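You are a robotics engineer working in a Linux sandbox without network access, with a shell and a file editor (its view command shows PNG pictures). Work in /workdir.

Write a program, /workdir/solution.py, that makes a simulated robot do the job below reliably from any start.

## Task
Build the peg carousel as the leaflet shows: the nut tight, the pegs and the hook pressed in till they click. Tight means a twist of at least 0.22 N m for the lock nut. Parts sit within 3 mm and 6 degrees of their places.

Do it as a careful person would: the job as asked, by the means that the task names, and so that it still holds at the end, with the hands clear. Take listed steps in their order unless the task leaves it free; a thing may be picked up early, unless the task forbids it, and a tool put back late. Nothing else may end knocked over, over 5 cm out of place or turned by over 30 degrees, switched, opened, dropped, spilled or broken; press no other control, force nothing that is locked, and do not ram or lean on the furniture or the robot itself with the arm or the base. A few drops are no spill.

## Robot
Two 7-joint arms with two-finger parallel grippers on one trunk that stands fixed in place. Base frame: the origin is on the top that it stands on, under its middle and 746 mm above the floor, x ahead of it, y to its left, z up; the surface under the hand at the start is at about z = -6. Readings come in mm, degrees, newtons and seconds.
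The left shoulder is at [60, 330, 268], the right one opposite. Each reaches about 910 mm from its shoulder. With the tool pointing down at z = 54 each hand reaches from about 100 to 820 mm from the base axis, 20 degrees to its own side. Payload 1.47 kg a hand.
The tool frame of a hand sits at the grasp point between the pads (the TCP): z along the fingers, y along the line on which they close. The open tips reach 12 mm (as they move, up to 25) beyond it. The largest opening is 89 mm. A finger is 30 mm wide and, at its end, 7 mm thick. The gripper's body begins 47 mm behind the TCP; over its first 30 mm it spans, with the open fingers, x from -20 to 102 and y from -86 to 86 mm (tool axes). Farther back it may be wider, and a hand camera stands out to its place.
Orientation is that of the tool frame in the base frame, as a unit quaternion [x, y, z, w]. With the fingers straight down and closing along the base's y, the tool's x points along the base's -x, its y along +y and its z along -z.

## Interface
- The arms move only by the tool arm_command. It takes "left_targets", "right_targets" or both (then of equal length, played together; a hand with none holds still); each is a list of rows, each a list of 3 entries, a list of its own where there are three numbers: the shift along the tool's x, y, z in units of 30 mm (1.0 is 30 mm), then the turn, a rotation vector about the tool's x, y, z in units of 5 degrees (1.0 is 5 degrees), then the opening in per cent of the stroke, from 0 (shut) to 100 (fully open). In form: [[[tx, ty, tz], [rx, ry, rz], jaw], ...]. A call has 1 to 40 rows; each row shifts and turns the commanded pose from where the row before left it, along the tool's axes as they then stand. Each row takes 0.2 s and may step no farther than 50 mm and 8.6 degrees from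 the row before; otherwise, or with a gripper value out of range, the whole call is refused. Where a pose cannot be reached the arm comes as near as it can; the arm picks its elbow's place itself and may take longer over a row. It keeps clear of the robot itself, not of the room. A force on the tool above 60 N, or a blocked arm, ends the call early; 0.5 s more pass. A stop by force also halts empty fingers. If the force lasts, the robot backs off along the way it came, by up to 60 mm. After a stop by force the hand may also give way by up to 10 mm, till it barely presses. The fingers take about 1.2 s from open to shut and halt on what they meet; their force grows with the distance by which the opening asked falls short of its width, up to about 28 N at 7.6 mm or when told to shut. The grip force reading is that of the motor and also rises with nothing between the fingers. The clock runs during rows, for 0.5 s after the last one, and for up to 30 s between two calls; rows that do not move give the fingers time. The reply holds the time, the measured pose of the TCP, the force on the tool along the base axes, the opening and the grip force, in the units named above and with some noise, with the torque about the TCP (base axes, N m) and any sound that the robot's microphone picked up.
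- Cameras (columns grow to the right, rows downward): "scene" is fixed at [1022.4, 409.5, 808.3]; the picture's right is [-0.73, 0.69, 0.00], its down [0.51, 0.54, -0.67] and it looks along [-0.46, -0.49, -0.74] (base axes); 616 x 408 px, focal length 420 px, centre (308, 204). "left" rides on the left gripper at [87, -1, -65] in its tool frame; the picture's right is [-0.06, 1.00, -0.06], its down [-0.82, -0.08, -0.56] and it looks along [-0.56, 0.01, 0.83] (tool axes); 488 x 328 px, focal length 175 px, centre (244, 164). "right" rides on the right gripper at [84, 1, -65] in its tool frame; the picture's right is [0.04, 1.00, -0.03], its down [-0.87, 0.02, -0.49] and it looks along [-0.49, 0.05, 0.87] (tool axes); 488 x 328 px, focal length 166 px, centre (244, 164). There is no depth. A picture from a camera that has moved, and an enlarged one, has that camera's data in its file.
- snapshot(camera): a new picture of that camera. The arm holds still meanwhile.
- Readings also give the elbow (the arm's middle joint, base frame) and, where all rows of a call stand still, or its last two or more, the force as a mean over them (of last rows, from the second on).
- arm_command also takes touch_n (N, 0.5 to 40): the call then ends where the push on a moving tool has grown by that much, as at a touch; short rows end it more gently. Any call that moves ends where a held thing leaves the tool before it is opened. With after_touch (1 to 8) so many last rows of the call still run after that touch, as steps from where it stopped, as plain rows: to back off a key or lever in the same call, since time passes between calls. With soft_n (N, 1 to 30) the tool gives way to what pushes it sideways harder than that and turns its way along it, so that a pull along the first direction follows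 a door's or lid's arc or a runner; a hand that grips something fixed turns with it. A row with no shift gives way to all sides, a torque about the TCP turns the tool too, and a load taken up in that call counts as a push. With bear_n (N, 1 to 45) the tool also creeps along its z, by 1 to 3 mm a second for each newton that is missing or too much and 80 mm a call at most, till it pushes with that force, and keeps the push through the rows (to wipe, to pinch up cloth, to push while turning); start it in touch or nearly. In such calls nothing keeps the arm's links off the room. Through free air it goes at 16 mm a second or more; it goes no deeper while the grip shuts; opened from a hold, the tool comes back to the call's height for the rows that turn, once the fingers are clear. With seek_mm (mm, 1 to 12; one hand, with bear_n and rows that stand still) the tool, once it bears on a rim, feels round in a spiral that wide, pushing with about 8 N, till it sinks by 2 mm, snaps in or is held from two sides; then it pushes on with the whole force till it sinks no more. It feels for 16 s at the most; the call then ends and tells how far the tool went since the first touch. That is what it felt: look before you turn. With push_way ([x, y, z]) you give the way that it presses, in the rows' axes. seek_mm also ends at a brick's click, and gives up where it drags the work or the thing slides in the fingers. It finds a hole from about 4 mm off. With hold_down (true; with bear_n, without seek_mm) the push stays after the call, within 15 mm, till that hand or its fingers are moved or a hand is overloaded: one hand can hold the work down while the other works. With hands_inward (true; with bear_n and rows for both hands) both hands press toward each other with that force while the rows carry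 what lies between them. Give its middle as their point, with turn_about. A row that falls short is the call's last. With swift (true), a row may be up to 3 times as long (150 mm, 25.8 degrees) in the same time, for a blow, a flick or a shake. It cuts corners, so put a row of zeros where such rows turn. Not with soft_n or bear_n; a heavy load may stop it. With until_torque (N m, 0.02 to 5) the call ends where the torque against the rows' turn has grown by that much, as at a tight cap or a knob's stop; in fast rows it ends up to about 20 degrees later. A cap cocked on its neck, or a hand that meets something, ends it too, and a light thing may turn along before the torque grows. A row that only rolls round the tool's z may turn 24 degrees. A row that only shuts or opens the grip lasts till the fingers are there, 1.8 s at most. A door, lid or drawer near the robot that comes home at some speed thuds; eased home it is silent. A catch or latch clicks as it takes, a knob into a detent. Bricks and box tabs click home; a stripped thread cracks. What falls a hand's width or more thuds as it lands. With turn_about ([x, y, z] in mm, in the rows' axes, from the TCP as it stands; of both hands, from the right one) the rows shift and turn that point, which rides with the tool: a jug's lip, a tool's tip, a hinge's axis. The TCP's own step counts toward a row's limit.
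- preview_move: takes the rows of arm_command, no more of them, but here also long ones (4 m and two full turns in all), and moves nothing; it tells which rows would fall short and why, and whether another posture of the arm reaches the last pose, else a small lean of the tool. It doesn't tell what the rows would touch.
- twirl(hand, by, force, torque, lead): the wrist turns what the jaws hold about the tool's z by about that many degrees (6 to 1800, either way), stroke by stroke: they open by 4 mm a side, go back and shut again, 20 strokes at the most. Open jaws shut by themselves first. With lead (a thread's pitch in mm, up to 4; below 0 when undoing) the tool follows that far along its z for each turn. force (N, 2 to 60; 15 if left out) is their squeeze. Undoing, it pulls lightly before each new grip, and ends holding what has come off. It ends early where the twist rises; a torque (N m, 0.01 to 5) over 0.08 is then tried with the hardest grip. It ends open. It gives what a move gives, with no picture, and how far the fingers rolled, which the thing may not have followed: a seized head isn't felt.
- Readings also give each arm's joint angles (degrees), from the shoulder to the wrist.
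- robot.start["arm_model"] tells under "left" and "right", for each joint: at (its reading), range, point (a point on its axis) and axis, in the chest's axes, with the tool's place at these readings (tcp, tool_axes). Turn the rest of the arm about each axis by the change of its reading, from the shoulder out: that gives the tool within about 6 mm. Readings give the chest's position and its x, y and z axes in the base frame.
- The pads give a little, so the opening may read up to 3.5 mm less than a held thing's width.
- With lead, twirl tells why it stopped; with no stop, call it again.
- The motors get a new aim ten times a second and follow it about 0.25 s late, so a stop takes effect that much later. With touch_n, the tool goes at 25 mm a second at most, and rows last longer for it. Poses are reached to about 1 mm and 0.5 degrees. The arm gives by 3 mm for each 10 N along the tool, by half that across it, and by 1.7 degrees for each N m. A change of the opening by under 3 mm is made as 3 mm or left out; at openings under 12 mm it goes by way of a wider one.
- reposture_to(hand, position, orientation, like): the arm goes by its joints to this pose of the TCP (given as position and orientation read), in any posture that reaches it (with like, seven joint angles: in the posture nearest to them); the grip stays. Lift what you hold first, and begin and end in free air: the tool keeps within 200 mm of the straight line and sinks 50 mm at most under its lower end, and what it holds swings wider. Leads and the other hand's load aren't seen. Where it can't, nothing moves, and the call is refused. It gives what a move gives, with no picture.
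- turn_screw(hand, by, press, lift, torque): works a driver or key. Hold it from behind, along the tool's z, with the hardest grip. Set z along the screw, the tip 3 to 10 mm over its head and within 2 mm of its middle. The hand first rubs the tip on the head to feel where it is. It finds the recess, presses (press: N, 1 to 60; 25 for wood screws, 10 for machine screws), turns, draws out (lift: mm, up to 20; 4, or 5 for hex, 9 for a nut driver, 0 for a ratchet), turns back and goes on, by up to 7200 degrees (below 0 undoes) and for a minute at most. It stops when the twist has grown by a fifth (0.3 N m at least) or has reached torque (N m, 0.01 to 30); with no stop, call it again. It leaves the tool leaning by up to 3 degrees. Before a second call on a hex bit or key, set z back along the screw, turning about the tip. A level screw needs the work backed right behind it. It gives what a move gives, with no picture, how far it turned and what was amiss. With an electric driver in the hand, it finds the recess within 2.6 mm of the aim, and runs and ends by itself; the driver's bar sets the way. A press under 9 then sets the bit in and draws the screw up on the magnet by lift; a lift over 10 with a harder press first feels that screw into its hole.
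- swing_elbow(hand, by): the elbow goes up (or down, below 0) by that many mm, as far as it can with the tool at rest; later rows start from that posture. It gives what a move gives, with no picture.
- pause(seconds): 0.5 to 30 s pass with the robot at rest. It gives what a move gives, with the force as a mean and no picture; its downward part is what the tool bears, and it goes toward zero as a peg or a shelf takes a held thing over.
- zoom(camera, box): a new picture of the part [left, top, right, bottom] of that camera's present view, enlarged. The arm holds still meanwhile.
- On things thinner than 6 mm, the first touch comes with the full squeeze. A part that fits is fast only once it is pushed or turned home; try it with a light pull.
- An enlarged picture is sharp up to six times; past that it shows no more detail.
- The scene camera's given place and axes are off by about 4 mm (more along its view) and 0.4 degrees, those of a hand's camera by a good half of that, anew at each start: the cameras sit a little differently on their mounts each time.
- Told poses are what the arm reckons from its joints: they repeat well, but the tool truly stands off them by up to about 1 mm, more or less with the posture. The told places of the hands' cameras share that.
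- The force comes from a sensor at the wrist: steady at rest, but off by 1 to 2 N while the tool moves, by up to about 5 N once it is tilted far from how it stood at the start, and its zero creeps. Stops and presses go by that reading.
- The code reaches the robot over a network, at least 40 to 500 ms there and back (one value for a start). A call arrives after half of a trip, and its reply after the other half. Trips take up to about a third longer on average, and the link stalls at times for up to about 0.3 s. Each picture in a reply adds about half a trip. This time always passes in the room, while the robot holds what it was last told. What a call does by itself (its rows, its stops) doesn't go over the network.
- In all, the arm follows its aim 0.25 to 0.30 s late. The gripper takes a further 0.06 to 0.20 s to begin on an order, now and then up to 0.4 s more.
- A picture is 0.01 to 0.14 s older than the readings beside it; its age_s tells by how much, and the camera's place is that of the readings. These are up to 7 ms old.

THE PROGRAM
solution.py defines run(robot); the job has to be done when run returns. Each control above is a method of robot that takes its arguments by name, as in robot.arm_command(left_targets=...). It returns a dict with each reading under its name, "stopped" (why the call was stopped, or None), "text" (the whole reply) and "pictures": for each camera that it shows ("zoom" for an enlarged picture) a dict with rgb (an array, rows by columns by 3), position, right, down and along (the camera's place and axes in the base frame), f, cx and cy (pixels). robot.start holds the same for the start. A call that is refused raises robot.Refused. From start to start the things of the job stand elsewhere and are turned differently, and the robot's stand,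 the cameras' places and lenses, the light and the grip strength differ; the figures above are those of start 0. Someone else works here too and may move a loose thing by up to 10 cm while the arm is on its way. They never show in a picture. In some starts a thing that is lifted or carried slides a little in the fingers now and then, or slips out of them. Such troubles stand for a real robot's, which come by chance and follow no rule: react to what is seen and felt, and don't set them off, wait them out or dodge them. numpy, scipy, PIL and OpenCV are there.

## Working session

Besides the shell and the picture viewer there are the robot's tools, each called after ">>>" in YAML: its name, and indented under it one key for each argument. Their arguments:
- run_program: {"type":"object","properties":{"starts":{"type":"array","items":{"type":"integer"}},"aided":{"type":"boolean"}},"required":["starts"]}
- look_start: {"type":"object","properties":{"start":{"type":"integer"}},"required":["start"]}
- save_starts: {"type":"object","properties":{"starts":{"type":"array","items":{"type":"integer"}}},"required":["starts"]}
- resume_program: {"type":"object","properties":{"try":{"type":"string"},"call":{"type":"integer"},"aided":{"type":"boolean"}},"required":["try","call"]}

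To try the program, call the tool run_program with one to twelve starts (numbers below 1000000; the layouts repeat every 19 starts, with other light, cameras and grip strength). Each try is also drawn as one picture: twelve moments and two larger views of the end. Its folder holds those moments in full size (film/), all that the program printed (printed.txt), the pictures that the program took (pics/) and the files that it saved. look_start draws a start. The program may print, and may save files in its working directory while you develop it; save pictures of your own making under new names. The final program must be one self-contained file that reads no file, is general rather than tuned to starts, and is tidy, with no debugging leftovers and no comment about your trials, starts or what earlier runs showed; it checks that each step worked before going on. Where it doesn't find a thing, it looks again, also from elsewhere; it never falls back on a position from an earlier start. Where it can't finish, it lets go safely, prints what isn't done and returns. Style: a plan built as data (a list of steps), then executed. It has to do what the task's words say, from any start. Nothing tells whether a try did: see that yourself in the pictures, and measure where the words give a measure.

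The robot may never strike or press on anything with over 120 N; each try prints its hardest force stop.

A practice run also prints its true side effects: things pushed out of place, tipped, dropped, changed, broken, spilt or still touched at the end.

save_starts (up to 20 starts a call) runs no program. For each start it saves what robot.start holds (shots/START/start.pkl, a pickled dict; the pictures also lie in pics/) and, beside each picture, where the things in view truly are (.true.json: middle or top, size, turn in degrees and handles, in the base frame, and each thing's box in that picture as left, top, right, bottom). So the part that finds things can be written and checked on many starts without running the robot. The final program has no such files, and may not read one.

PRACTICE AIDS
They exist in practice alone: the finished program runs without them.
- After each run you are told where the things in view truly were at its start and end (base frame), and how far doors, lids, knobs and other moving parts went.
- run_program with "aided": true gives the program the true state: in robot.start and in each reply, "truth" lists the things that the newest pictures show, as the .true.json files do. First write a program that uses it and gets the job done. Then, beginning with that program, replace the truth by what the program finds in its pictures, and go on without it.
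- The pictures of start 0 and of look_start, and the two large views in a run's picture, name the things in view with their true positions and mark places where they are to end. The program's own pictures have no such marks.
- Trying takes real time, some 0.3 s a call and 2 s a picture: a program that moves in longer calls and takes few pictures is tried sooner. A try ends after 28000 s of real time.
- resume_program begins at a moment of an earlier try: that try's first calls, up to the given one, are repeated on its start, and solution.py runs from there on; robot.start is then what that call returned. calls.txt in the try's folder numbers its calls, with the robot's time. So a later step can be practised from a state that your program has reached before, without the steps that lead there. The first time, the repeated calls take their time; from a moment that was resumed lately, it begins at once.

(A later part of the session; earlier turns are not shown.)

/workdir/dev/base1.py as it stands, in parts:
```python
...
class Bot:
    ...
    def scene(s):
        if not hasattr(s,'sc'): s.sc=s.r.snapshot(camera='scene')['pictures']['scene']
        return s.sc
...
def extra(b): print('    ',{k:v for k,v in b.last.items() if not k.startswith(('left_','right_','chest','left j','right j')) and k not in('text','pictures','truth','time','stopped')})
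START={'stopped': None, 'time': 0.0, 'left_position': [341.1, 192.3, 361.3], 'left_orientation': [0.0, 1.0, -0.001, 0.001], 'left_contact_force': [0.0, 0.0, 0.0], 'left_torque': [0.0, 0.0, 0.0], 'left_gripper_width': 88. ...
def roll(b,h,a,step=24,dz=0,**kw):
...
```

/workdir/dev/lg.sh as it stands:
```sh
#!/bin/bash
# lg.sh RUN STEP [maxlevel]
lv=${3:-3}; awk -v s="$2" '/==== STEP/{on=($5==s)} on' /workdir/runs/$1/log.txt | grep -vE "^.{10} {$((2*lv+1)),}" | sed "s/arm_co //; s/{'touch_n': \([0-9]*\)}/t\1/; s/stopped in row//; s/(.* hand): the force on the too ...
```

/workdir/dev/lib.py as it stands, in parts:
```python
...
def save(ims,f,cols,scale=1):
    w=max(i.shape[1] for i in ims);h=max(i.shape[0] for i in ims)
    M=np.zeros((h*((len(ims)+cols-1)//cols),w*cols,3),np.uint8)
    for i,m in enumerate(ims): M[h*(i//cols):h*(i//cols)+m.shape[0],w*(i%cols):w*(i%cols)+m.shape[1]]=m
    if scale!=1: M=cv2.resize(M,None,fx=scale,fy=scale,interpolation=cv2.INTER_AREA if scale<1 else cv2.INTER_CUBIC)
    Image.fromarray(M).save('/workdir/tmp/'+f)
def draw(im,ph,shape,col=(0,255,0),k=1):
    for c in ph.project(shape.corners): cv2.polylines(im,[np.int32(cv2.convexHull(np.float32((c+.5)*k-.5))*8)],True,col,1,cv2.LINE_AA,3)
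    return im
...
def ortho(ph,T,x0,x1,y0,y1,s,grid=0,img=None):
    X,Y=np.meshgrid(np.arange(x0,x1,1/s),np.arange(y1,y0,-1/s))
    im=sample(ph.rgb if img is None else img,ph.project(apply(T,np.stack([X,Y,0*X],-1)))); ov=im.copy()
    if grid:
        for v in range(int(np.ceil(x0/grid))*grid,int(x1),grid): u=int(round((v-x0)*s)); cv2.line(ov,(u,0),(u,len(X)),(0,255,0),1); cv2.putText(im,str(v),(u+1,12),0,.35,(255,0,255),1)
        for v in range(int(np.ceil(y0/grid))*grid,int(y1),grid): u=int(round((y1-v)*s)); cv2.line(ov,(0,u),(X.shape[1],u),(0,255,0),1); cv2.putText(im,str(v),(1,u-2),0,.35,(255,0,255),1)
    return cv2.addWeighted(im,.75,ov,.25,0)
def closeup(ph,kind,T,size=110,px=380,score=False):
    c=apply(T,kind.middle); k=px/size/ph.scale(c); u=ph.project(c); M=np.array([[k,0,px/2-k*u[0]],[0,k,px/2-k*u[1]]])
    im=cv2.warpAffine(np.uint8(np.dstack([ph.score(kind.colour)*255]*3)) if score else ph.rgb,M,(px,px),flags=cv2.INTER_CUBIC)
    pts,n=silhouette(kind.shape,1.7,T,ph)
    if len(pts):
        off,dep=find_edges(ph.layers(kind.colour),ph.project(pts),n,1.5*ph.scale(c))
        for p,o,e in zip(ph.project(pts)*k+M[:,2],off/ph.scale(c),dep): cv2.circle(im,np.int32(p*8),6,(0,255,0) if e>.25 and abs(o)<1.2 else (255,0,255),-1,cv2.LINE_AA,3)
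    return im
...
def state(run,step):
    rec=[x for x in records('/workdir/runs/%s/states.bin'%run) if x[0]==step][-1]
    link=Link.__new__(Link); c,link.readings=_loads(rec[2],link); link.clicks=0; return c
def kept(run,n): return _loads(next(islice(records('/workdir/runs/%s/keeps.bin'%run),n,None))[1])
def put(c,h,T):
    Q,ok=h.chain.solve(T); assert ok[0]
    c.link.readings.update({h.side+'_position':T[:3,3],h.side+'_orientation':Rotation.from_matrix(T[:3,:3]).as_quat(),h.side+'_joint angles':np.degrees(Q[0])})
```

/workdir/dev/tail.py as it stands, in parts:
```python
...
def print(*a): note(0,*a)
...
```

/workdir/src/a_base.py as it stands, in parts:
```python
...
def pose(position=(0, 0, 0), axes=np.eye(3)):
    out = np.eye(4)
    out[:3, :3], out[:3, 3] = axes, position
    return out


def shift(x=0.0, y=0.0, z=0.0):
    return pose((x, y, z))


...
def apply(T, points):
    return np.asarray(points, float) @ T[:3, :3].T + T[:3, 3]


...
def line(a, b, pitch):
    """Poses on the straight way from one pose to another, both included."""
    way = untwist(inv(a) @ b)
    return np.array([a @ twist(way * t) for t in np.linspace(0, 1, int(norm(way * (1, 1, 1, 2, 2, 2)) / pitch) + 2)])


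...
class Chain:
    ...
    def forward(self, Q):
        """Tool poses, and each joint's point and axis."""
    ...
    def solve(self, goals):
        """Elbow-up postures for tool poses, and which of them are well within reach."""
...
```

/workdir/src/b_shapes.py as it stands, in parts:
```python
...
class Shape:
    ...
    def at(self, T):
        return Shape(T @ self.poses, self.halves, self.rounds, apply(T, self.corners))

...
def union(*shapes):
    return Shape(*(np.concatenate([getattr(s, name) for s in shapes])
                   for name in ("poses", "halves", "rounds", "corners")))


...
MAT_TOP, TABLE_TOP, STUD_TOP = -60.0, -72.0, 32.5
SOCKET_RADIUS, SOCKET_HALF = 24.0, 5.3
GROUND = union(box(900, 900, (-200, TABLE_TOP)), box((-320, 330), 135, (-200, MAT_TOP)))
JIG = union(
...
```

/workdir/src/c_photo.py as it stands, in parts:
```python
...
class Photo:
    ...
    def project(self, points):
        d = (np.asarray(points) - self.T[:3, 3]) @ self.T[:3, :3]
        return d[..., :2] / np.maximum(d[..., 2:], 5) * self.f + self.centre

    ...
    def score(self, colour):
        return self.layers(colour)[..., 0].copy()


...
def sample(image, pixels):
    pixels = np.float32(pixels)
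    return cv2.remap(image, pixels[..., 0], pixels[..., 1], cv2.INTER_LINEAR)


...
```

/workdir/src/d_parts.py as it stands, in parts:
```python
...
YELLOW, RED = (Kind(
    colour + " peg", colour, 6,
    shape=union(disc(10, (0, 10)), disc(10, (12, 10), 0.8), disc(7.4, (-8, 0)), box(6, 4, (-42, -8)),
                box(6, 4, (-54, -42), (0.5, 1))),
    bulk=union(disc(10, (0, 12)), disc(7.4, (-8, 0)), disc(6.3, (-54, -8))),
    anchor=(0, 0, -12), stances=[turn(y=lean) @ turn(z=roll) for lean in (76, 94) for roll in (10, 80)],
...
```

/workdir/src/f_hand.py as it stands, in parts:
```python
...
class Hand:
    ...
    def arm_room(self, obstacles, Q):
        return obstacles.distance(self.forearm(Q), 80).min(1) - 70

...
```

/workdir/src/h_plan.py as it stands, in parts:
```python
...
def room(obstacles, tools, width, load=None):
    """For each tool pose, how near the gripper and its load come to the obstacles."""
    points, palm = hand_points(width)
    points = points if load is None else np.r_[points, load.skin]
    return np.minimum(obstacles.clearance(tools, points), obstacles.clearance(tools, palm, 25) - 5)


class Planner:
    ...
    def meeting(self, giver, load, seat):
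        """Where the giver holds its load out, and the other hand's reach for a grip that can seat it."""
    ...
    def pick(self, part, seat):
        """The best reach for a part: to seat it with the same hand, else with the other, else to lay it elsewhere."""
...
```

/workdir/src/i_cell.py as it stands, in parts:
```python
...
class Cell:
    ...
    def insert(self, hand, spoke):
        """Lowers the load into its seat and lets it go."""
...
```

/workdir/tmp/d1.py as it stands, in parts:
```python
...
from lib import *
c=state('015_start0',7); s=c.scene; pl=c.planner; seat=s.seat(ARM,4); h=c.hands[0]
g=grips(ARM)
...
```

```bash
cd /workdir; dev/lg.sh 016_start1 10 | tail -42; dev/lg.sh 016_start1 11 2;  dev/lg.sh 016_start1 12 2
```

```text
 703 274 l 1 t5 [564.0 1.10 99.8] F [0.30 0.20 0.20] Tz -0.01 w 46.10 J 
 703 275 l 1 t5 [564.1 1.00 100.9] F [0.40 0.30 0.30] Tz -0.01 w 46.10 J 
 708 276 l 1 [563.9 0.90 101.0] F [-0.10 0.10 0.40] Tz 0.00 w 34.90 J 
 725 277 l 10 {'bear_n': 3, 'until_torque': 0.12} [563.9 1.10 100.1] F [-0.10 1.00 3.50] Tz 0.02 w 34.90 J 
 725 277 stroke 384.00 8.74 [-0.20 -0.50 0.50]
 730 278 l 1 [563.9 1.00 98.7] F [0.50 0.10 0.30] Tz 0.00 w 46.10 J 
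 738 279 l 11 [563.4 0.60 98.7] F [0.60 0.40 0.20] Tz -0.02 w 46.10 J 
 739 280 l 1 t5 [563.6 0.80 99.1] F [0.50 0.10 -0.10] Tz -0.01 w 46.10 J 
 740 281 l 1 t5 [564.3 1.00 100.0] F [0.50 0.20 0.20] Tz -0.01 w 46.10 J 
 744 282 l 1 [563.9 1.20 100.2] F [0.10 0.70 -0.10] Tz -0.01 w 36.00 J 
 787 283 l 40 {'bear_n': 3, 'until_torque': 0.12} [564.2 1.10 99.3] F [-0.40 -0.10 3.80] Tz 0.03 w 36.00 J 
 787 283 stroke 144.00 7.94 [-0.20 -0.40 0.60]
 792 284 l 1 [564.2 1.20 99.2] F [0.30 0.30 -0.10] Tz -0.01 w 46.10 J 
 802 285 l 11 [564.4 1.40 98.0] F [0.70 0.50 0.20] Tz -0.02 w 46.10 J 
 804 286 l 1 t5 [563.1 1.00 99.0] F [0.50 0.30 -0.40] Tz -0.01 w 46.10 J 
 805 287 l 1 t5 [564.0 1.50 98.8] F [0.60 0.00 0.00] Tz -0.01 w 46.10 J 
 806 288 l 1 t5 [564.3 0.40 98.7] F [0.40 0.20 0.20] Tz -0.01 w 46.10 J 
 806 289 l 1 t5 [563.7 1.40 100.0] F [0.50 0.00 -0.20] Tz -0.02 w 46.10 J 
 810 290 l 1 [563.6 1.40 99.8] F [0.60 0.10 0.20] Tz -0.02 w 35.60 J 
 864 291 l 40 {'bear_n': 3, 'until_torque': 0.12} [564.0 0.70 98.9] F [-0.20 0.60 3.20] Tz 0.04 w 35.60 J 
 864 291 stroke -96.00 7.54 [0.10 -0.50 0.60]
 868 292 l 1 [563.4 0.90 97.4] F [0.20 -0.10 0.30] Tz -0.01 w 45.60 J 
 875 293 l 11 [563.5 1.00 97.5] F [0.50 0.10 0.00] Tz -0.01 w 45.60 J 
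 875 294 l 1 t5 [563.5 0.90 98.5] F [0.20 0.10 -0.30] Tz -0.01 w 45.60 J 
 878 295 l 1 [563.6 1.10 98.6] F [0.40 0.10 -0.10] Tz -0.01 w 36.00 J 
 886 296 l 40 {'bear_n': 3, 'until_torque': 0.12} [563.2 0.60 98.7] F [-1.60 0.40 0.90] Tz -0.22 w 36.00 J 5 (left hand): the torque grew by the amount asked; the command
 886 296 stroke -336.00 7.34 [1.80 -0.70 0.00]
 895 297 l 40 {'until_torque': 0.28} [564.2 1.20 98.7] F [0.10 0.10 -0.10] Tz 0.05 w 36.00 J 6 (left hand): the torque grew by the amount asked; the commanded pose is now
 895 297 tight True [-0.30 -0.60 0.10]
 898 298 l 1 [564.2 1.20 98.7] F [0.30 0.30 0.00] Tz -0.01 w 46.10 J 
 899 299 r 1 [539.3 -120.1 74.6] F [0.30 -0.30 0.10] Tz 0.03 w 37.90 J 
 901 300 l 1 t14 [564.1 1.40 128.4] F [0.30 0.40 -0.20] Tz -0.01 w 46.10 J 
 903 301 r 2 t14 [532.1 -162.2 109.0] F [0.50 -0.20 0.20] Tz 0.04 w 37.90 J 
 905 302 repost r 0 [624.3 -295.3 325.7] F [0.30 -0.40 0.00] Tz 0.01 w 37.90 J [-11, 28, 0, 68, 34, 98, 67] 
 906 303 repost l 0 [621.3 304.3 324.4] F [1.10 0.10 0.10] Tz -0.11 w 46.10 J [-13, 27, 1, 69, 33, 98, 66] 
 907 305 refit arm 0.86 392 [0.48 -0.82 -0.00 0.00 0.00 -3.67] #0
 907 305 refit arm 0.85 344 [-0.29 -0.58 0.00 0.00 -0.00 -2.45] #1
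 907 305 refit arm 0.88 354 [0.22 -0.65 0.00 0.00 -0.00 -5.61] #2
 907 305 refit arm 0.89 334 [-0.43 -0.35 0.00 0.00 -0.00 -0.76] #3
 907 305 refit arm 0.89 341 [0.09 -0.44 0.00 0.00 -0.00 -4.02] #4
 907 305 refit arm 0.85 363 [-0.27 -0.37 0.00 0.00 -0.00 -0.91] #5
 907 305 refit lock nut 0.91 277 [0.57 -0.34 -0.58 0.00 -0.00 0.00] #6
 907 305 ==== STEP 11 set in yellow peg 1 t 474.80
 915 310 refit yellow peg 0.96 243 [-0.18 -0.17 0.15 0.57 -0.77 16.8] #7
 916 310 take yellow peg [306.3 -158.6 -64.5] left cost 1.28 w 8 24 tilt 7.38 2 1 truth [-0.38 -0.57 0.24]
 919 313 refit yellow peg 1.00 130 [0.23 0.10 0.12 0.08 -0.39 29.9] #8
 935 317 handover [-160.0 -90.0 20.0] [0.77 -0.02 -0.63] [-0.15 0.76 -0.63] 0.88
 936 318 split [2.70 61.1 0.00 46.3 7.70 72.2 92.2] [55.3 51.6 -12.0 79.1 -65.7 29.6 51.3] [768.0 269.2 90.7] [761.7 88.4 83.1] [625.8 -170.6 82.3]
 945 321 set in yellow peg 1: the right arm has no free way
 972 332 refit yellow peg 0.95 252 [0.70 -0.04 -0.01 4.54 0.75 -175.7] #9
 973 332 take yellow peg [154.2 89.4 -52.4] left cost 3.45 w 66 82 tilt 6.62 2 1 truth [-0.18 -0.34 0.08]
 977 335 refit yellow peg 0.98 120 [0.06 -0.46 0.24 -0.12 -0.01 0.01] #10
 993 339 set in yellow peg 1: the yellow peg has to be taken anew
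1024 349 refit yellow peg 0.96 255 [2.72 -4.51 -4.12 -10.6 -0.97 11.0] #11
1025 349 take yellow peg [-125.3 98.8 -52.6] right cost 1.52 w 8 24 tilt 8.49 2 1 truth [0.04 0.07 0.33]
1029 352 refit yellow peg 0.98 127 [0.19 0.05 0.17 0.05 -0.56 29.9] #12
1039 355 handover [-160.0 -90.0 20.0] [-0.12 0.80 -0.58] [0.81 0.02 -0.58] 0.88
1052 362 refit yellow peg 0.89 159 [-0.14 0.28 -1.08 -0.30 0.47 90.4] #13
1073 372 refit yellow peg 0.89 247 [-0.92 -0.07 0.81 -1.01 -0.10 31.0] #14
1073 372 refit arm 0.82 177 [0.17 -0.08 0.00 0.00 -0.00 -0.05] #15
1073 372 refit arm 0.86 148 [0.01 -0.36 0.00 0.00 -0.00 -0.41] #16
1073 372 refit arm 0.86 371 [0.29 -0.31 0.00 0.00 -0.00 -0.01] #17
1073 372 refit arm 0.89 407 [-0.12 -0.30 0.00 0.00 -0.00 0.11] #18
1073 372 refit arm 0.84 447 [0.31 -0.07 0.00 0.00 -0.00 -0.17] #19
1073 372 refit arm 0.91 348 [-0.26 -0.26 0.00 0.00 -0.00 0.26] #20
1085 377 lowered 1.43 [0.44 0.21] [0.10 0.50 0.70]
1091 381 refit yellow peg 0.98 146 [0.17 0.31 1.70 -0.40 0.18 -0.06] #21
1091 381 refit arm 0.83 181 [0.18 -0.08 0.00 0.00 -0.00 0.08] #22
1091 381 refit arm 0.87 230 [0.04 -0.34 0.00 0.00 -0.00 0.34] #23
1092 381 refit arm 0.85 382 [0.15 -0.25 0.00 0.00 -0.00 0.09] #24
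1092 381 refit arm 0.89 431 [-0.14 -0.14 0.00 0.00 -0.00 0.32] #25
1092 381 refit arm 0.83 449 [0.21 0.00 0.00 0.00 -0.00 -0.03] #26
1092 381 refit arm 0.86 391 [0.07 -0.01 0.00 -0.00 -0.00 0.18] #27
1092 381 ==== STEP 12 set in yellow peg 2 t 609.20
1102 386 refit yellow peg 0.95 266 [0.15 -0.32 -1.54 1.47 -8.70 13.6] #28
1103 386 take yellow peg [130.0 102.2 -51.8] left cost 1.04 w 8 16 tilt 4.83 2 1 truth [0.38 -0.46 -0.54]
1108 389 refit yellow peg 0.89 123 [0.03 -0.00 0.35 -0.69 -0.13 0.06] #29
1121 392 handover [-160.0 -90.0 20.0] [-0.18 -0.71 -0.68] [-0.18 0.71 -0.68] 0.88
1134 399 refit yellow peg 0.88 178 [4.08 1.00 -0.26 -0.31 5.45 29.6] #30
1164 413 refit yellow peg 0.88 237 [-0.35 0.19 -0.51 1.42 -2.75 1.17] #31
1164 413 refit arm 0.92 253 [0.17 -0.04 0.00 -0.00 -0.00 0.13] #32
1164 413 refit arm 0.95 215 [0.02 -0.02 0.00 0.00 -0.00 0.64] #33
1164 413 refit arm 0.91 350 [-0.12 0.14 0.00 -0.00 -0.00 0.11] #34
1164 413 refit arm 0.95 299 [0.03 0.14 0.01 0.00 -0.00 -0.17] #35
1164 413 refit arm 0.93 278 [-0.14 -0.12 0.00 -0.00 -0.00 -0.08] #36
1164 413 refit arm 0.93 252 [0.15 -0.08 0.00 -0.00 -0.00 -0.19] #37
1177 418 lowered 1.49 [0.65 0.28] [0.60 0.10 1.00]
1185 422 refit yellow peg 0.96 144 [0.59 0.36 1.86 -0.03 0.92 120.0] #38
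1185 422 refit arm 0.91 251 [-0.08 0.05 0.00 0.00 -0.00 0.73] #39
1185 422 refit arm 0.96 219 [-0.06 0.14 0.00 -0.00 -0.00 1.05] #40
1185 422 refit arm 0.91 346 [-0.07 0.04 0.01 -0.00 -0.00 0.42] #41
1185 422 refit arm 0.95 291 [0.02 0.26 0.01 -0.00 -0.00 0.96] #42
1185 422 refit arm 0.89 271 [0.12 0.04 0.00 -0.00 -0.00 0.75] #43
1185 422 refit arm 0.88 266 [0.21 0.11 0.00 -0.00 -0.00 0.82] #44
```

View /workdir/runs/016_start1/film.png

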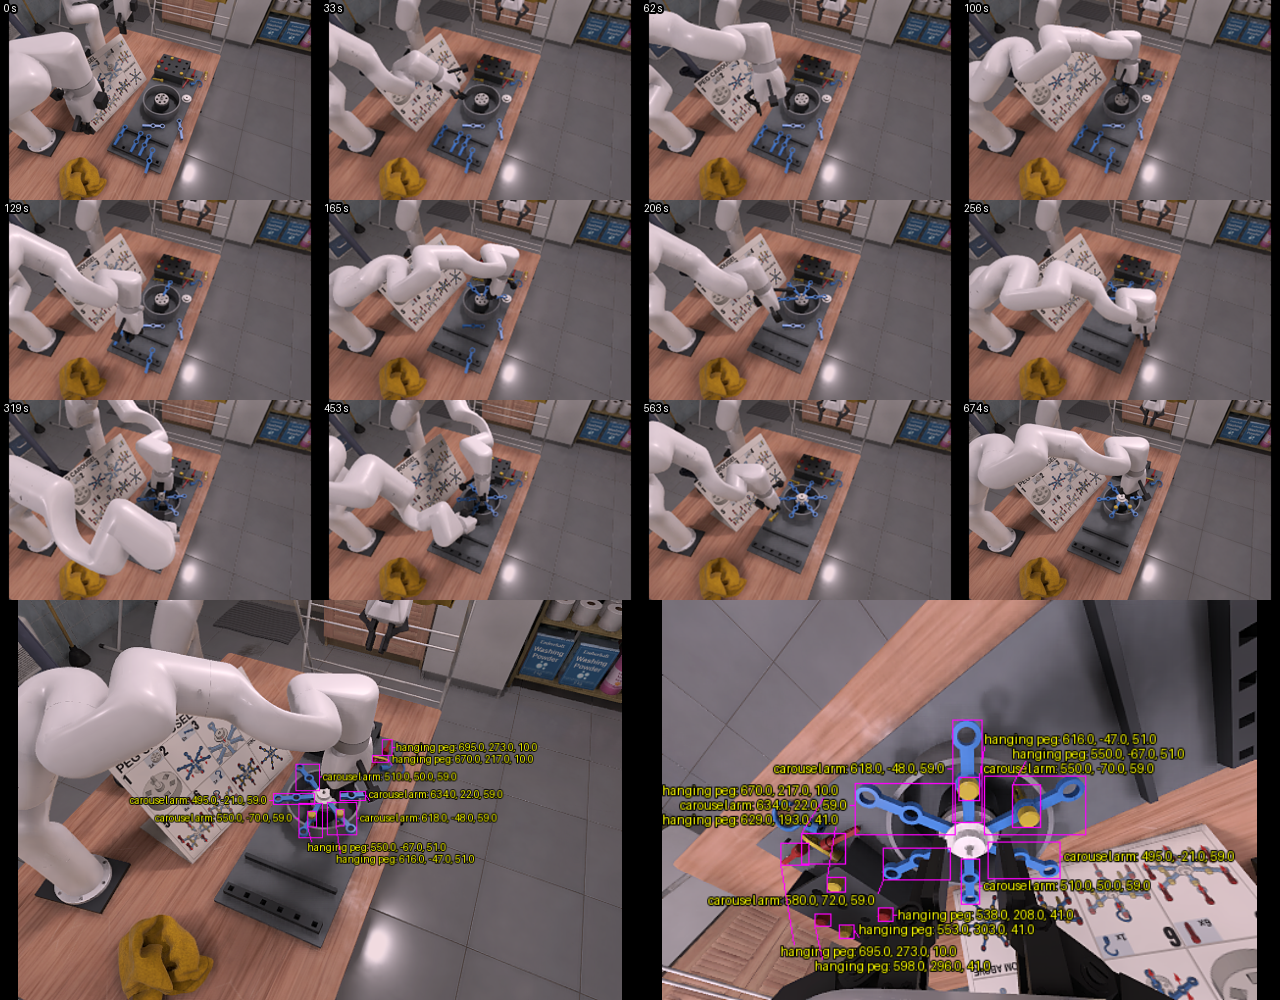

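```bash
cd /workdir; ls runs/016_start1; sed -n '294,300p' runs/016_start1/calls.txt | cut -c1-600; cat tmp/p1.py; dev/lg.sh 015_start6 8 3 150 | head -70
```

```text
calls.txt
film
film.png
keeps.bin
log.txt
pics
printed.txt
solution.py
states.bin
294 458.3 s arm_command
295 459.6 s arm_command
296 461.0 s arm_command
297 463.6 s arm_command
298 464.8 s arm_command
299 466.1 s arm_command
300 467.9 s arm_command
import sys; sys.path.insert(0,'/workdir/dev')
import lib
from lib import *
F=pickle.load(open('tmp/found.pkl','rb')); K={k.name:k for k in KINDS}
class R: pass
def mk(st):
    rs=[r for r in sorted(glob.glob('runs/*_start*/states.bin')) if int(r.split('start')[1].split('/')[0])%19==st and any(x[0]==3 for x in records(r))]
    if rs: c=state(rs[-1].split('/')[1],3)
    elif st in F:
        d=pickle.load(open(DATA[st],'rb')); r=R(); r.start=dict(d['start']); c=Cell(r)
        B,leaf,parts,cl=F[st]; c.set_board(B); c.scene.furniture=[LEAFLET.at(leaf)]+[Shape(*x) for x in cl]
        c.scene.loose=[Part(K[n],T) for n,T in parts]
        for p in c.scene.loose: p.racked=any(norm(untwist(inv(B@h)@p.T))<4 for h in p.kind.homes)
    else: return None
    for h in c.hands: put(c,h,c.post(h))
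    c.real=bool(rs); return c
if __name__=='__main__':
  for st in [int(a) for a in sys.argv[1:]] or range(19):
    c=mk(st)
    if c is None: continue
    s=c.scene; pl=c.planner; out=[]; t0=time.time()
    for kind in KINDS:
        for spoke in SPOKES[:kind.count]:
            seat=s.seat(kind,spoke)
            for att in range(5):
              t=time.time(); w=[p for p in s.loose if p.kind is kind]; keep=list(s.loose)
              if not w: break
              try:
                p=c.choose(kind); r=pl.pick(p,seat if p.kind is kind else None); s.loose.remove(p)
                mode='MOVE' if p.kind is not kind else 'D' if pl.seating(r.hand,r.load,seat) is not None else 'H' if pl.meeting(r.hand,r.load,seat) else 'RELAY'
                if not(mode=='D' and r.cost<2.5 or mode=='H' and r.cost<2.5): out.append('%s%s:%s%s w%d t%d c%.1f'%(p.kind.name[0],'*'*p.racked,r.hand.side[0],mode,r.load.pinch.width,arccos(-r.way[0][2,2]),r.cost))
                if mode in 'DH': break
                s.loose.append(Part(p.kind,pl.resting(r.hand,r.load)@r.load.T))
              except Trouble as e:
                s.loose=keep; out.append('FAIL '+str(e)[-22:]+str([apply(inv(s.board),q.middle).round().tolist() for q in w])); open('tmp/fail%d%s.bin'%(st,kind.name[0]),'wb').write(lib._dumps((c,c.link.readings),False)); break
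            s.built[kind,spoke]=Part(kind,seat if kind is not NUT else seat@shift(z=-8))
    print(st,'R'*c.real,'%.0fs'%(time.time()-t0),' | '.join(out),flush=True)
 433 223 ==== STEP 8 set in arm 6 t 319.20
 435 224 r 1 [531.8 -140.1 136.4] F [-0.10 0.10 -0.10] Tz 0.00 w 88.70 J 
 437 225 repost r 0 [279.6 -463.0 132.1] F [0.10 0.20 0.20] Tz -0.01 w 88.70 J [-30, -37, -2, 165, 0, 51, -92] 
 440 227 repost r 0 [343.4 -488.0 120.1] F [-0.50 0.50 0.50] Tz -0.07 w 88.70 J [-37, 15, -2, 119, 14, 87, 13] 
 440 228 refit arm 0.91 509 [0.24 -0.22 1.31 -4.33 0.87 0.13] #50
 443 228 take arm [-357.7 120.6 -60.2] right cost 6.74 w 25 41 tilt 2.01 2 1 truth [-0.74 -0.07 0.51]
 446 229 repost r 0 [297.1 -428.6 91.7] F [0.00 0.30 -0.10] Tz 0.02 w 88.70 J [-22, -31, 1, 170, -2, 39, -18] 
 447 230 r 1 [297.3 -429.0 91.6] F [0.00 0.00 0.10] Tz 0.00 w 40.90 J 
 447 231 refit arm 0.93 308 [-0.44 -0.18 -0.01 0.00 0.01 -0.16] #51
 451 232 r 2 t5 [296.7 -430.6 30.1] F [-0.30 0.20 1.80] Tz 0.02 w 40.90 J 2 TOUCH
 451 232 set in arm 6: the right hand met something on its way
 455 233 r 2 t14 [296.6 -428.6 92.0] F [0.00 0.10 -0.20] Tz 0.00 w 40.90 J 
 456 234 r 1 [296.6 -428.7 91.8] F [0.10 0.20 0.10] Tz 0.00 w 88.70 J 
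 458 235 repost r 0 [264.3 -425.3 131.2] F [0.10 0.00 0.20] Tz 0.00 w 88.70 J [-25, -49, 0, 172, 0, 54, -26] 
 460 237 repost r 0 [248.5 -470.6 119.6] F [0.00 0.40 -0.20] Tz -0.03 w 88.70 J [-69, -33, -5, 172, 46, 62, 46] 
 460 238 refit arm 0.61 564 [-0.28 -0.26 -0.11 1.66 -0.08 0.13] #52
 461 238 take arm [-357.5 121.4 -60.2] right cost 5.68 w 25 33 tilt 0.36 2 1 truth [-0.02 -0.45 0.47]
 470 239 repost r 0 [339.4 -431.2 92.2] F [0.00 0.10 0.20] Tz 0.01 w 88.70 J [-19, -20, 0, 162, 0, 37, -18] 
 474 240 r 1 [339.0 -431.2 92.0] F [0.00 0.10 0.10] Tz 0.00 w 32.80 J 
 475 241 refit arm 0.91 283 [0.41 0.24 0.00 0.00 -0.00 -0.05] #53
 480 242 r 2 t5 [337.7 -432.1 30.1] F [-0.40 0.10 1.20] Tz 0.01 w 32.80 J 2 TOUCH
 480 242 set in arm 6: the right hand met something on its way
 485 243 r 2 t14 [339.0 -431.7 91.6] F [-0.10 0.20 0.00] Tz 0.00 w 32.80 J 
 486 244 r 1 [339.1 -431.7 91.7] F [0.00 0.20 0.00] Tz 0.00 w 88.70 J 
 488 245 repost r 0 [264.2 -425.6 131.0] F [0.20 0.30 0.00] Tz 0.00 w 88.70 J [-25, -49, 0, 172, 0, 54, -26] 
 490 247 repost r 0 [249.2 -471.0 119.7] F [-0.20 0.50 -0.10] Tz -0.06 w 88.70 J [-68, -33, -5, 172, 46, 62, 47] 
 490 248 refit arm 0.68 558 [-0.18 -0.14 0.28 0.02 -0.08 -0.02] #54
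 491 248 take arm [-357.5 121.1 -60.5] right cost 5.95 w 25 33 tilt 0.31 2 1 truth [-0.26 -0.40 0.82]
 502 249 repost r 0 [337.6 -431.9 91.9] F [-0.20 0.10 -0.10] Tz 0.01 w 88.70 J [-19, -20, 0, 162, 0, 37, -18] 
 504 250 r 1 [337.5 -431.9 91.8] F [-0.20 0.20 -0.10] Tz 0.01 w 32.80 J 
 504 251 refit arm 0.92 281 [0.20 0.19 0.00 0.00 -0.00 0.02] #55
 509 252 r 2 t5 [338.8 -432.0 30.0] F [0.00 0.30 0.90] Tz 0.00 w 32.80 J 2 TOUCH
 509 252 set in arm 6: the right hand met something on its way
 513 253 r 2 t14 [339.2 -431.7 91.7] F [-0.10 0.20 -0.20] Tz 0.00 w 32.80 J 
 514 254 r 1 [339.3 -431.7 91.5] F [-0.20 0.30 -0.20] Tz 0.01 w 88.70 J 
 517 255 repost r 0 [263.8 -425.7 130.7] F [-0.10 0.10 -0.10] Tz 0.00 w 88.70 J [-25, -48, 0, 172, 0, 54, -26] 
 519 257 repost r 0 [248.2 -471.1 118.6] F [-0.20 0.60 -0.10] Tz -0.06 w 88.70 J [-69, -33, -5, 172, 46, 62, 46] 
 519 258 refit arm 0.67 571 [-0.01 -0.20 0.04 -0.14 -0.11 0.03] #56
 524 258 take arm [-357.4 121.0 -60.7] right cost 5.88 w 12 28 tilt 15.08 2 1 truth [-0.46 -0.38 0.96]
 530 259 repost r 0 [273.5 -431.2 89.5] F [0.00 0.20 -0.10] Tz 0.00 w 88.70 J [-20, -21, 0, 161, -6, 54, -15] 
 532 260 r 1 [273.5 -431.2 89.5] F [0.00 0.20 0.00] Tz 0.00 w 28.10 J 
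 532 261 refit arm 0.91 320 [-0.43 0.26 0.00 -0.00 0.00 -0.08] #57
 536 262 r 2 t5 [255.7 -430.5 22.8] F [-0.20 0.20 0.20] Tz 0.00 w 28.10 J 
 537 263 r 1 t5 [256.0 -431.5 22.9] F [-0.20 0.30 0.30] Tz 0.01 w 28.10 J 
 538 264 r 1 t5 [254.8 -432.0 21.5] F [0.00 0.20 0.10] Tz -0.01 w 28.10 J 
 538 265 r 1 t5 [255.6 -431.1 22.7] F [-0.20 0.20 0.00] Tz 0.00 w 28.10 J 
 540 266 r 1 [255.6 -431.1 22.7] F [-0.10 0.20 0.00] Tz -0.01 w 11.90 J 
 546 267 r 2 t14 [255.8 -430.9 91.8] F [-0.30 0.20 -0.30] Tz 0.00 w 11.90 J 
 546 267 set in arm 6: the arm has to be taken anew
 550 268 repost r 0 [612.4 -278.8 94.6] F [-0.10 0.30 -0.20] Tz 0.00 w 11.90 J [6, 18, 0, 121, -12, 25, -148] 
 555 269 r 2 t3 [612.2 -278.9 34.6] F [-0.60 0.10 1.30] Tz 0.01 w 11.90 J 
 559 270 r 1 [612.3 -278.8 33.5] F [0.00 0.10 -0.10] Tz 0.01 w 28.10 J 
 563 271 r 2 t14 [612.4 -278.6 95.2] F [0.00 0.10 -0.20] Tz 0.00 w 28.10 J 
 564 272 r 1 [612.4 -278.5 95.2] F [0.00 0.20 -0.30] Tz 0.01 w 88.70 J 
 566 273 repost r 0 [534.0 -333.3 127.2] F [0.00 0.10 -0.10] Tz 0.00 w 88.70 J [-5, 3, 0, 134, 26, 34, -117] 
 570 275 repost r 0 [571.5 -334.7 130.1] F [-0.40 0.30 0.20] Tz -0.08 w 88.70 J [-18, 24, 2, 107, 44, 70, 49] 
 571 276 refit arm 0.94 548 [0.55 0.65 -0.26 0.49 -0.04 -0.30] #58
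 571 276 take arm [-129.8 -99.0 -48.5] right cost 8.80 w 25 33 tilt 30.00 2 1 truth [0.65 -0.82 0.75]
 574 277 repost r 0 [608.0 -277.1 96.9] F [-0.30 0.30 0.00] Tz 0.01 w 88.70 J [1, 50, 0, 64, 7, 95, 15] 
 575 278 r 1 [607.9 -276.6 97.1] F [-0.30 0.20 0.00] Tz -0.02 w 32.80 J 
 575 279 refit arm 1.00 211 [0.04 -0.34 0.00 -0.00 0.00 0.18] #59
 579 280 r 2 t5 [573.8 -268.3 36.3] F [-0.10 0.40 0.10] Tz 0.01 w 32.80 J 
 582 281 r 1 [573.8 -268.3 36.3] F [-0.30 0.30 0.30] Tz 0.01 w 24.90 J 
 588 282 r 2 t14 [574.0 -269.0 106.3] F [-0.20 0.20 -0.50] Tz -0.01 w 24.90 J 
 589 282 handover [-160.0 -90.0 70.0] [-0.11 0.99 -0.07] [-0.11 -0.99 -0.07] 0.93
 593 283 repost r 0 [553.5 -294.7 134.9] F [-0.90 0.80 -0.30] Tz -0.18 w 24.90 J [-28, 46, 6, 95, 60, 101, -87] 
 596 284 l 1 [571.1 182.9 327.3] F [0.30 -0.40 0.40] Tz -0.03 w 28.40 J 
 601 285 repost l 0 [596.8 -206.2 162.5] F [0.80 -1.10 0.40] Tz -0.12 w 28.40 J [21, 56, 13, 74, 93, 63, -74] 
 603 287 refit arm 0.85 444 [-0.89 0.20 -0.44 -2.01 -0.38 0.18] #60
 604 288 l 1 [594.9 -206.5 164.3] F [0.70 -1.20 0.20] Tz -0.11 w 28.40 J 
```

```bash
cd /workdir; export OMP_NUM_THREADS=1 OPENBLAS_NUM_THREADS=1; cat tmp/k.py; sed -i 's/closeup(\([a-z]*\),kind,T)/closeup(\1,kind,T,SZ)/' tmp/k.py; cat > tmp/k.py <<'E'
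import sys; sys.path.insert(0,'/workdir/dev')
from lib import *
SZ=float(os.environ.get('SZ',130)); ims=[]; run=None
for a in sys.argv[1:]:
    if '_' in a: run=a; continue
    kind,T0,T,photos=kept(run,int(a))
    for ph in photos: ims.append(closeup(ph,kind,T0 if os.environ.get('T0') else T,SZ,330))
save(ims,'a.png',min(4,len(ims)))
E
SZ=220 python tmp/k.py 015_start6 50 51 52 53
```

```text
"""k.py RUN n n ...: closeups of kept refits"""
import sys; sys.path.insert(0,'/workdir/dev')
from lib import *
ims=[]; run=None
for a in sys.argv[1:]:
    if 'start' in a: run=a; continue
    kind,T0,T,photos=kept(run,int(a))
    for ph in photos: ims.append(closeup(ph,kind,T,150 if kind is ARM else 110))
save(ims,'a.png',min(4,len(ims)))
```

View /workdir/tmp/a.png

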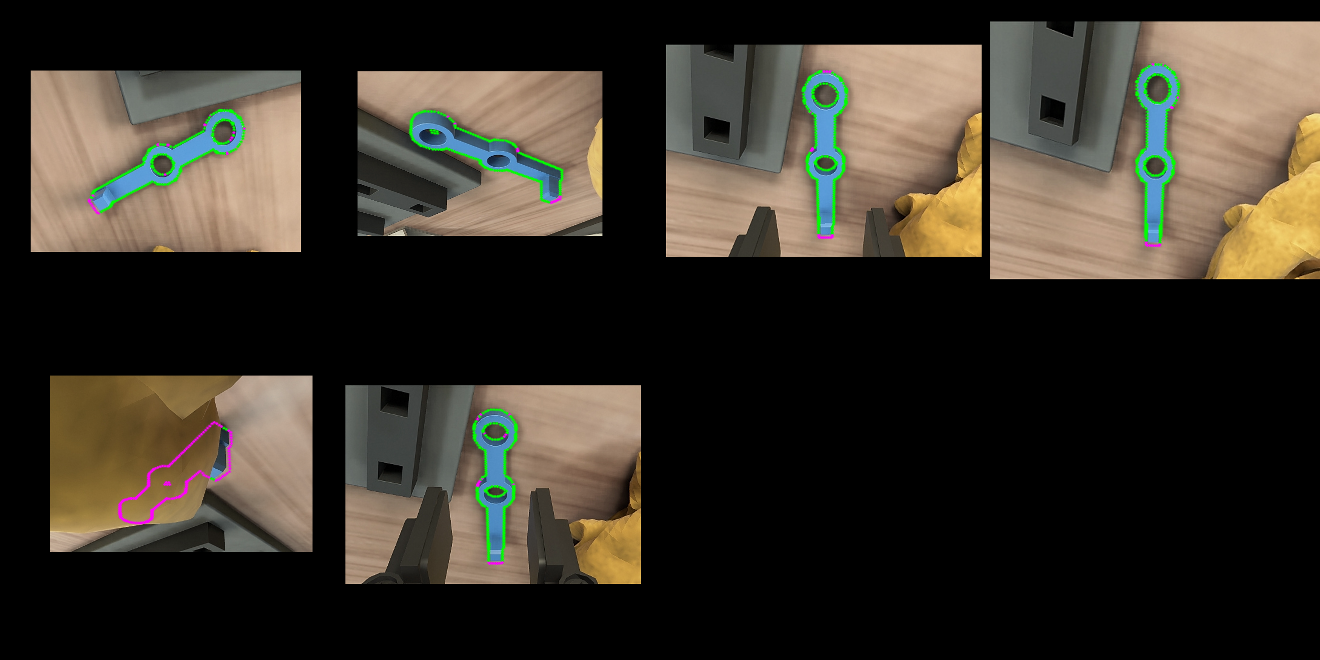

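```bash
cd /workdir; export OMP_NUM_THREADS=1 OPENBLAS_NUM_THREADS=1; cat > tmp/t.py <<'E'
import sys; sys.path.insert(0,'/workdir/dev')
from lib import *
c=state('015_start6',8); s=c.scene; B=s.board
for f in s.furniture[1:]: print(apply(inv(B),f.corners[0]).min(0),apply(inv(B),f.corners[0]).max(0))
area,photos,_=kept('015_start6',1); print(area)
ims=[ortho(ph,B@shift(z=MAT_TOP),-400,-280,40,160,2.7,20) for ph in photos]
for ph in photos:
    im=ph.rgb.copy(); draw(im,ph,union(*s.furniture[1:]),(255,0,0)); draw(im,ph,GROUND[1:].at(B)); ims.append(cv2.resize(im,None,fx=1/3,fy=1/3,interpolation=cv2.INTER_AREA))
save(ims,'a.png',4)
E
python tmp/t.py
```

```text
[-506.   98.  -72.] [-434.  188.  -25.]
((-460, 30), (-205, 240))
```

View /workdir/tmp/a.png

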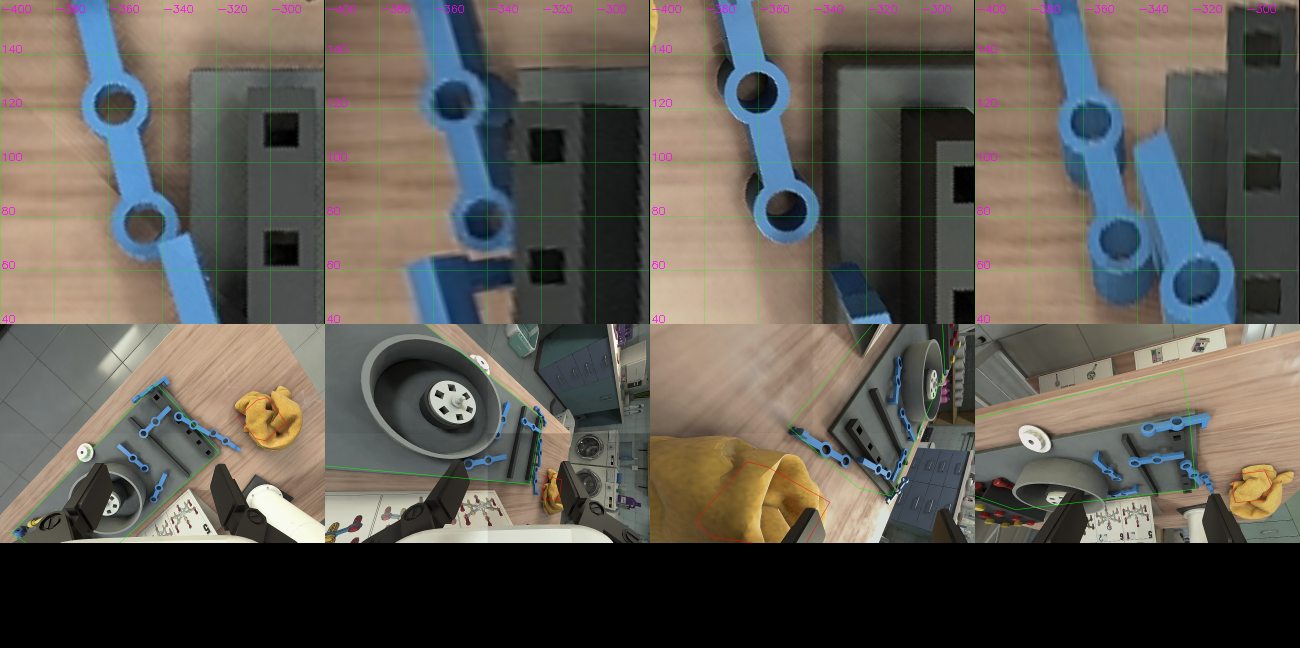

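```bash
cd /workdir; export OMP_NUM_THREADS=1 OPENBLAS_NUM_THREADS=1; sed -i 's/box((-320, 330), 135, (-200, MAT_TOP))/box(330, 135, (-200, MAT_TOP))/' src/b_shapes.py
cat > tmp/t.py <<'E'
import sys; sys.path.insert(0,'/workdir/dev')
from lib import *
c=state('016_start1',11); s=c.scene; B=s.board; pl=c.planner
p=min(s.loose,key=lambda p:norm(apply(inv(B),p.middle)-(306,-158,-64)))
seat=s.seat(YELLOW,3); r=pl.pick(p,seat); g=r.hand; put(c,g,r.exit[-1]); c.link.readings['left_gripper_width']=8; c.link.readings['right_gripper_width']=36
place,re=pl.meeting(g,r.load,seat); put(c,g,place); hand=re.hand; goal=re.way[0]; print(place[:3,2],goal[:3,2])
self=pl
obstacles, here = self.obstacles(hand), hand.pose
for level, pull in product(self.scene.board[2, 3] + np.array([-99, 90, 220]), (0,  0.3)):
    ends = [pose((hand.shoulder - T[:3, 3]) * (pull, pull, 0) * (level > T[2, 3])) @ shift(z=max(level - T[2, 3], 0)) @ T for T in (here, goal)]
    Q, reached = hand.chain.solve(ends)
    swing = np.linspace(*Q, int(np.abs((Q[1] - Q[0]) * (20, 20, 10, 15, 8, 8, 4)).max()) + 3)
    path = np.r_[line(here, ends[0], 20), hand.chain.forward(swing)[0][1:-1], line(ends[1], goal, 20)]
    print(reached,room(obstacles, path, hand.width, hand.load).round(),hand.arm_room(obstacles, swing).round())
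ims=[]
for run in ['015_start6','015_start0','015_start11','015_start14','015_start17','015_start1']:
    c=state(run,3); B=c.scene.board; photos=kept(run,0)[1]+kept(run,1)[1]
    for z in (-60,-30,0):
        grid = np.stack(np.broadcast_arrays(np.arange(-680, -300, 6)[:, None], np.arange(-50, 330, 6), z), -1)
        votes = np.sort([sample(photo.score("yellow"), photo.project(apply(B, grid))) for photo in photos], 0)[-2]
        ims.append(np.dstack([cv2.resize(np.uint8(votes*255),None,fx=2,fy=2)]*3))
save(ims,'a.png',9)
E
python tmp/t.py
```

```text
[ 0.78 -0.02 -0.63] [-0.16  0.76 -0.63]
[ True  True] [20. 20. 20. 20. 20. 20. 14. 12. 20. 20. 20.] [10. 10. 10. 10. 10. 10. 10. 10. 10.]
[ True  True] [20. 20. 20. 20. 20. 20. 14. 12. 20. 20. 20.] [10. 10. 10. 10. 10. 10. 10. 10. 10.]
[ True  True] [20. 20. 20. 20. 20. 20. 17.  8. 20. 20. 20.] [10. 10. 10. 10. 10. 10. 10. 10. 10.]
[ True  True] [ 20.  20.  20.  20.  20.  20.  20.  20.  20.  18.  11.  11.  11.  14.  20.  15.  18.  14.  13.   7.  -3.  -5. -10.  -4.  10.  20.  20.] [10. 10. 10. 10. 10. 10. 10. 10. 10. 10. 10. 10. 10. 10. 10. 10.]
[ True  True] [20. 20. 20. 20. 20. 20. 20. 20. 20. 20. 20.  9. 15. 20. 20. 20.] [10. 10. 10. 10. 10. 10. 10.]
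[ True  True] [20. 20. 20. 20. 20. 20. 20. 20. 20. 20. 20. 20. 20. 20. 20. 20. 20. 20. 20. 18. -1. -8. -6. -5.  5. 20. 20.] [10. 10. 10. 10. 10. 10. 10. 10. 10. 10. 10. 10. 10. 10.]
```

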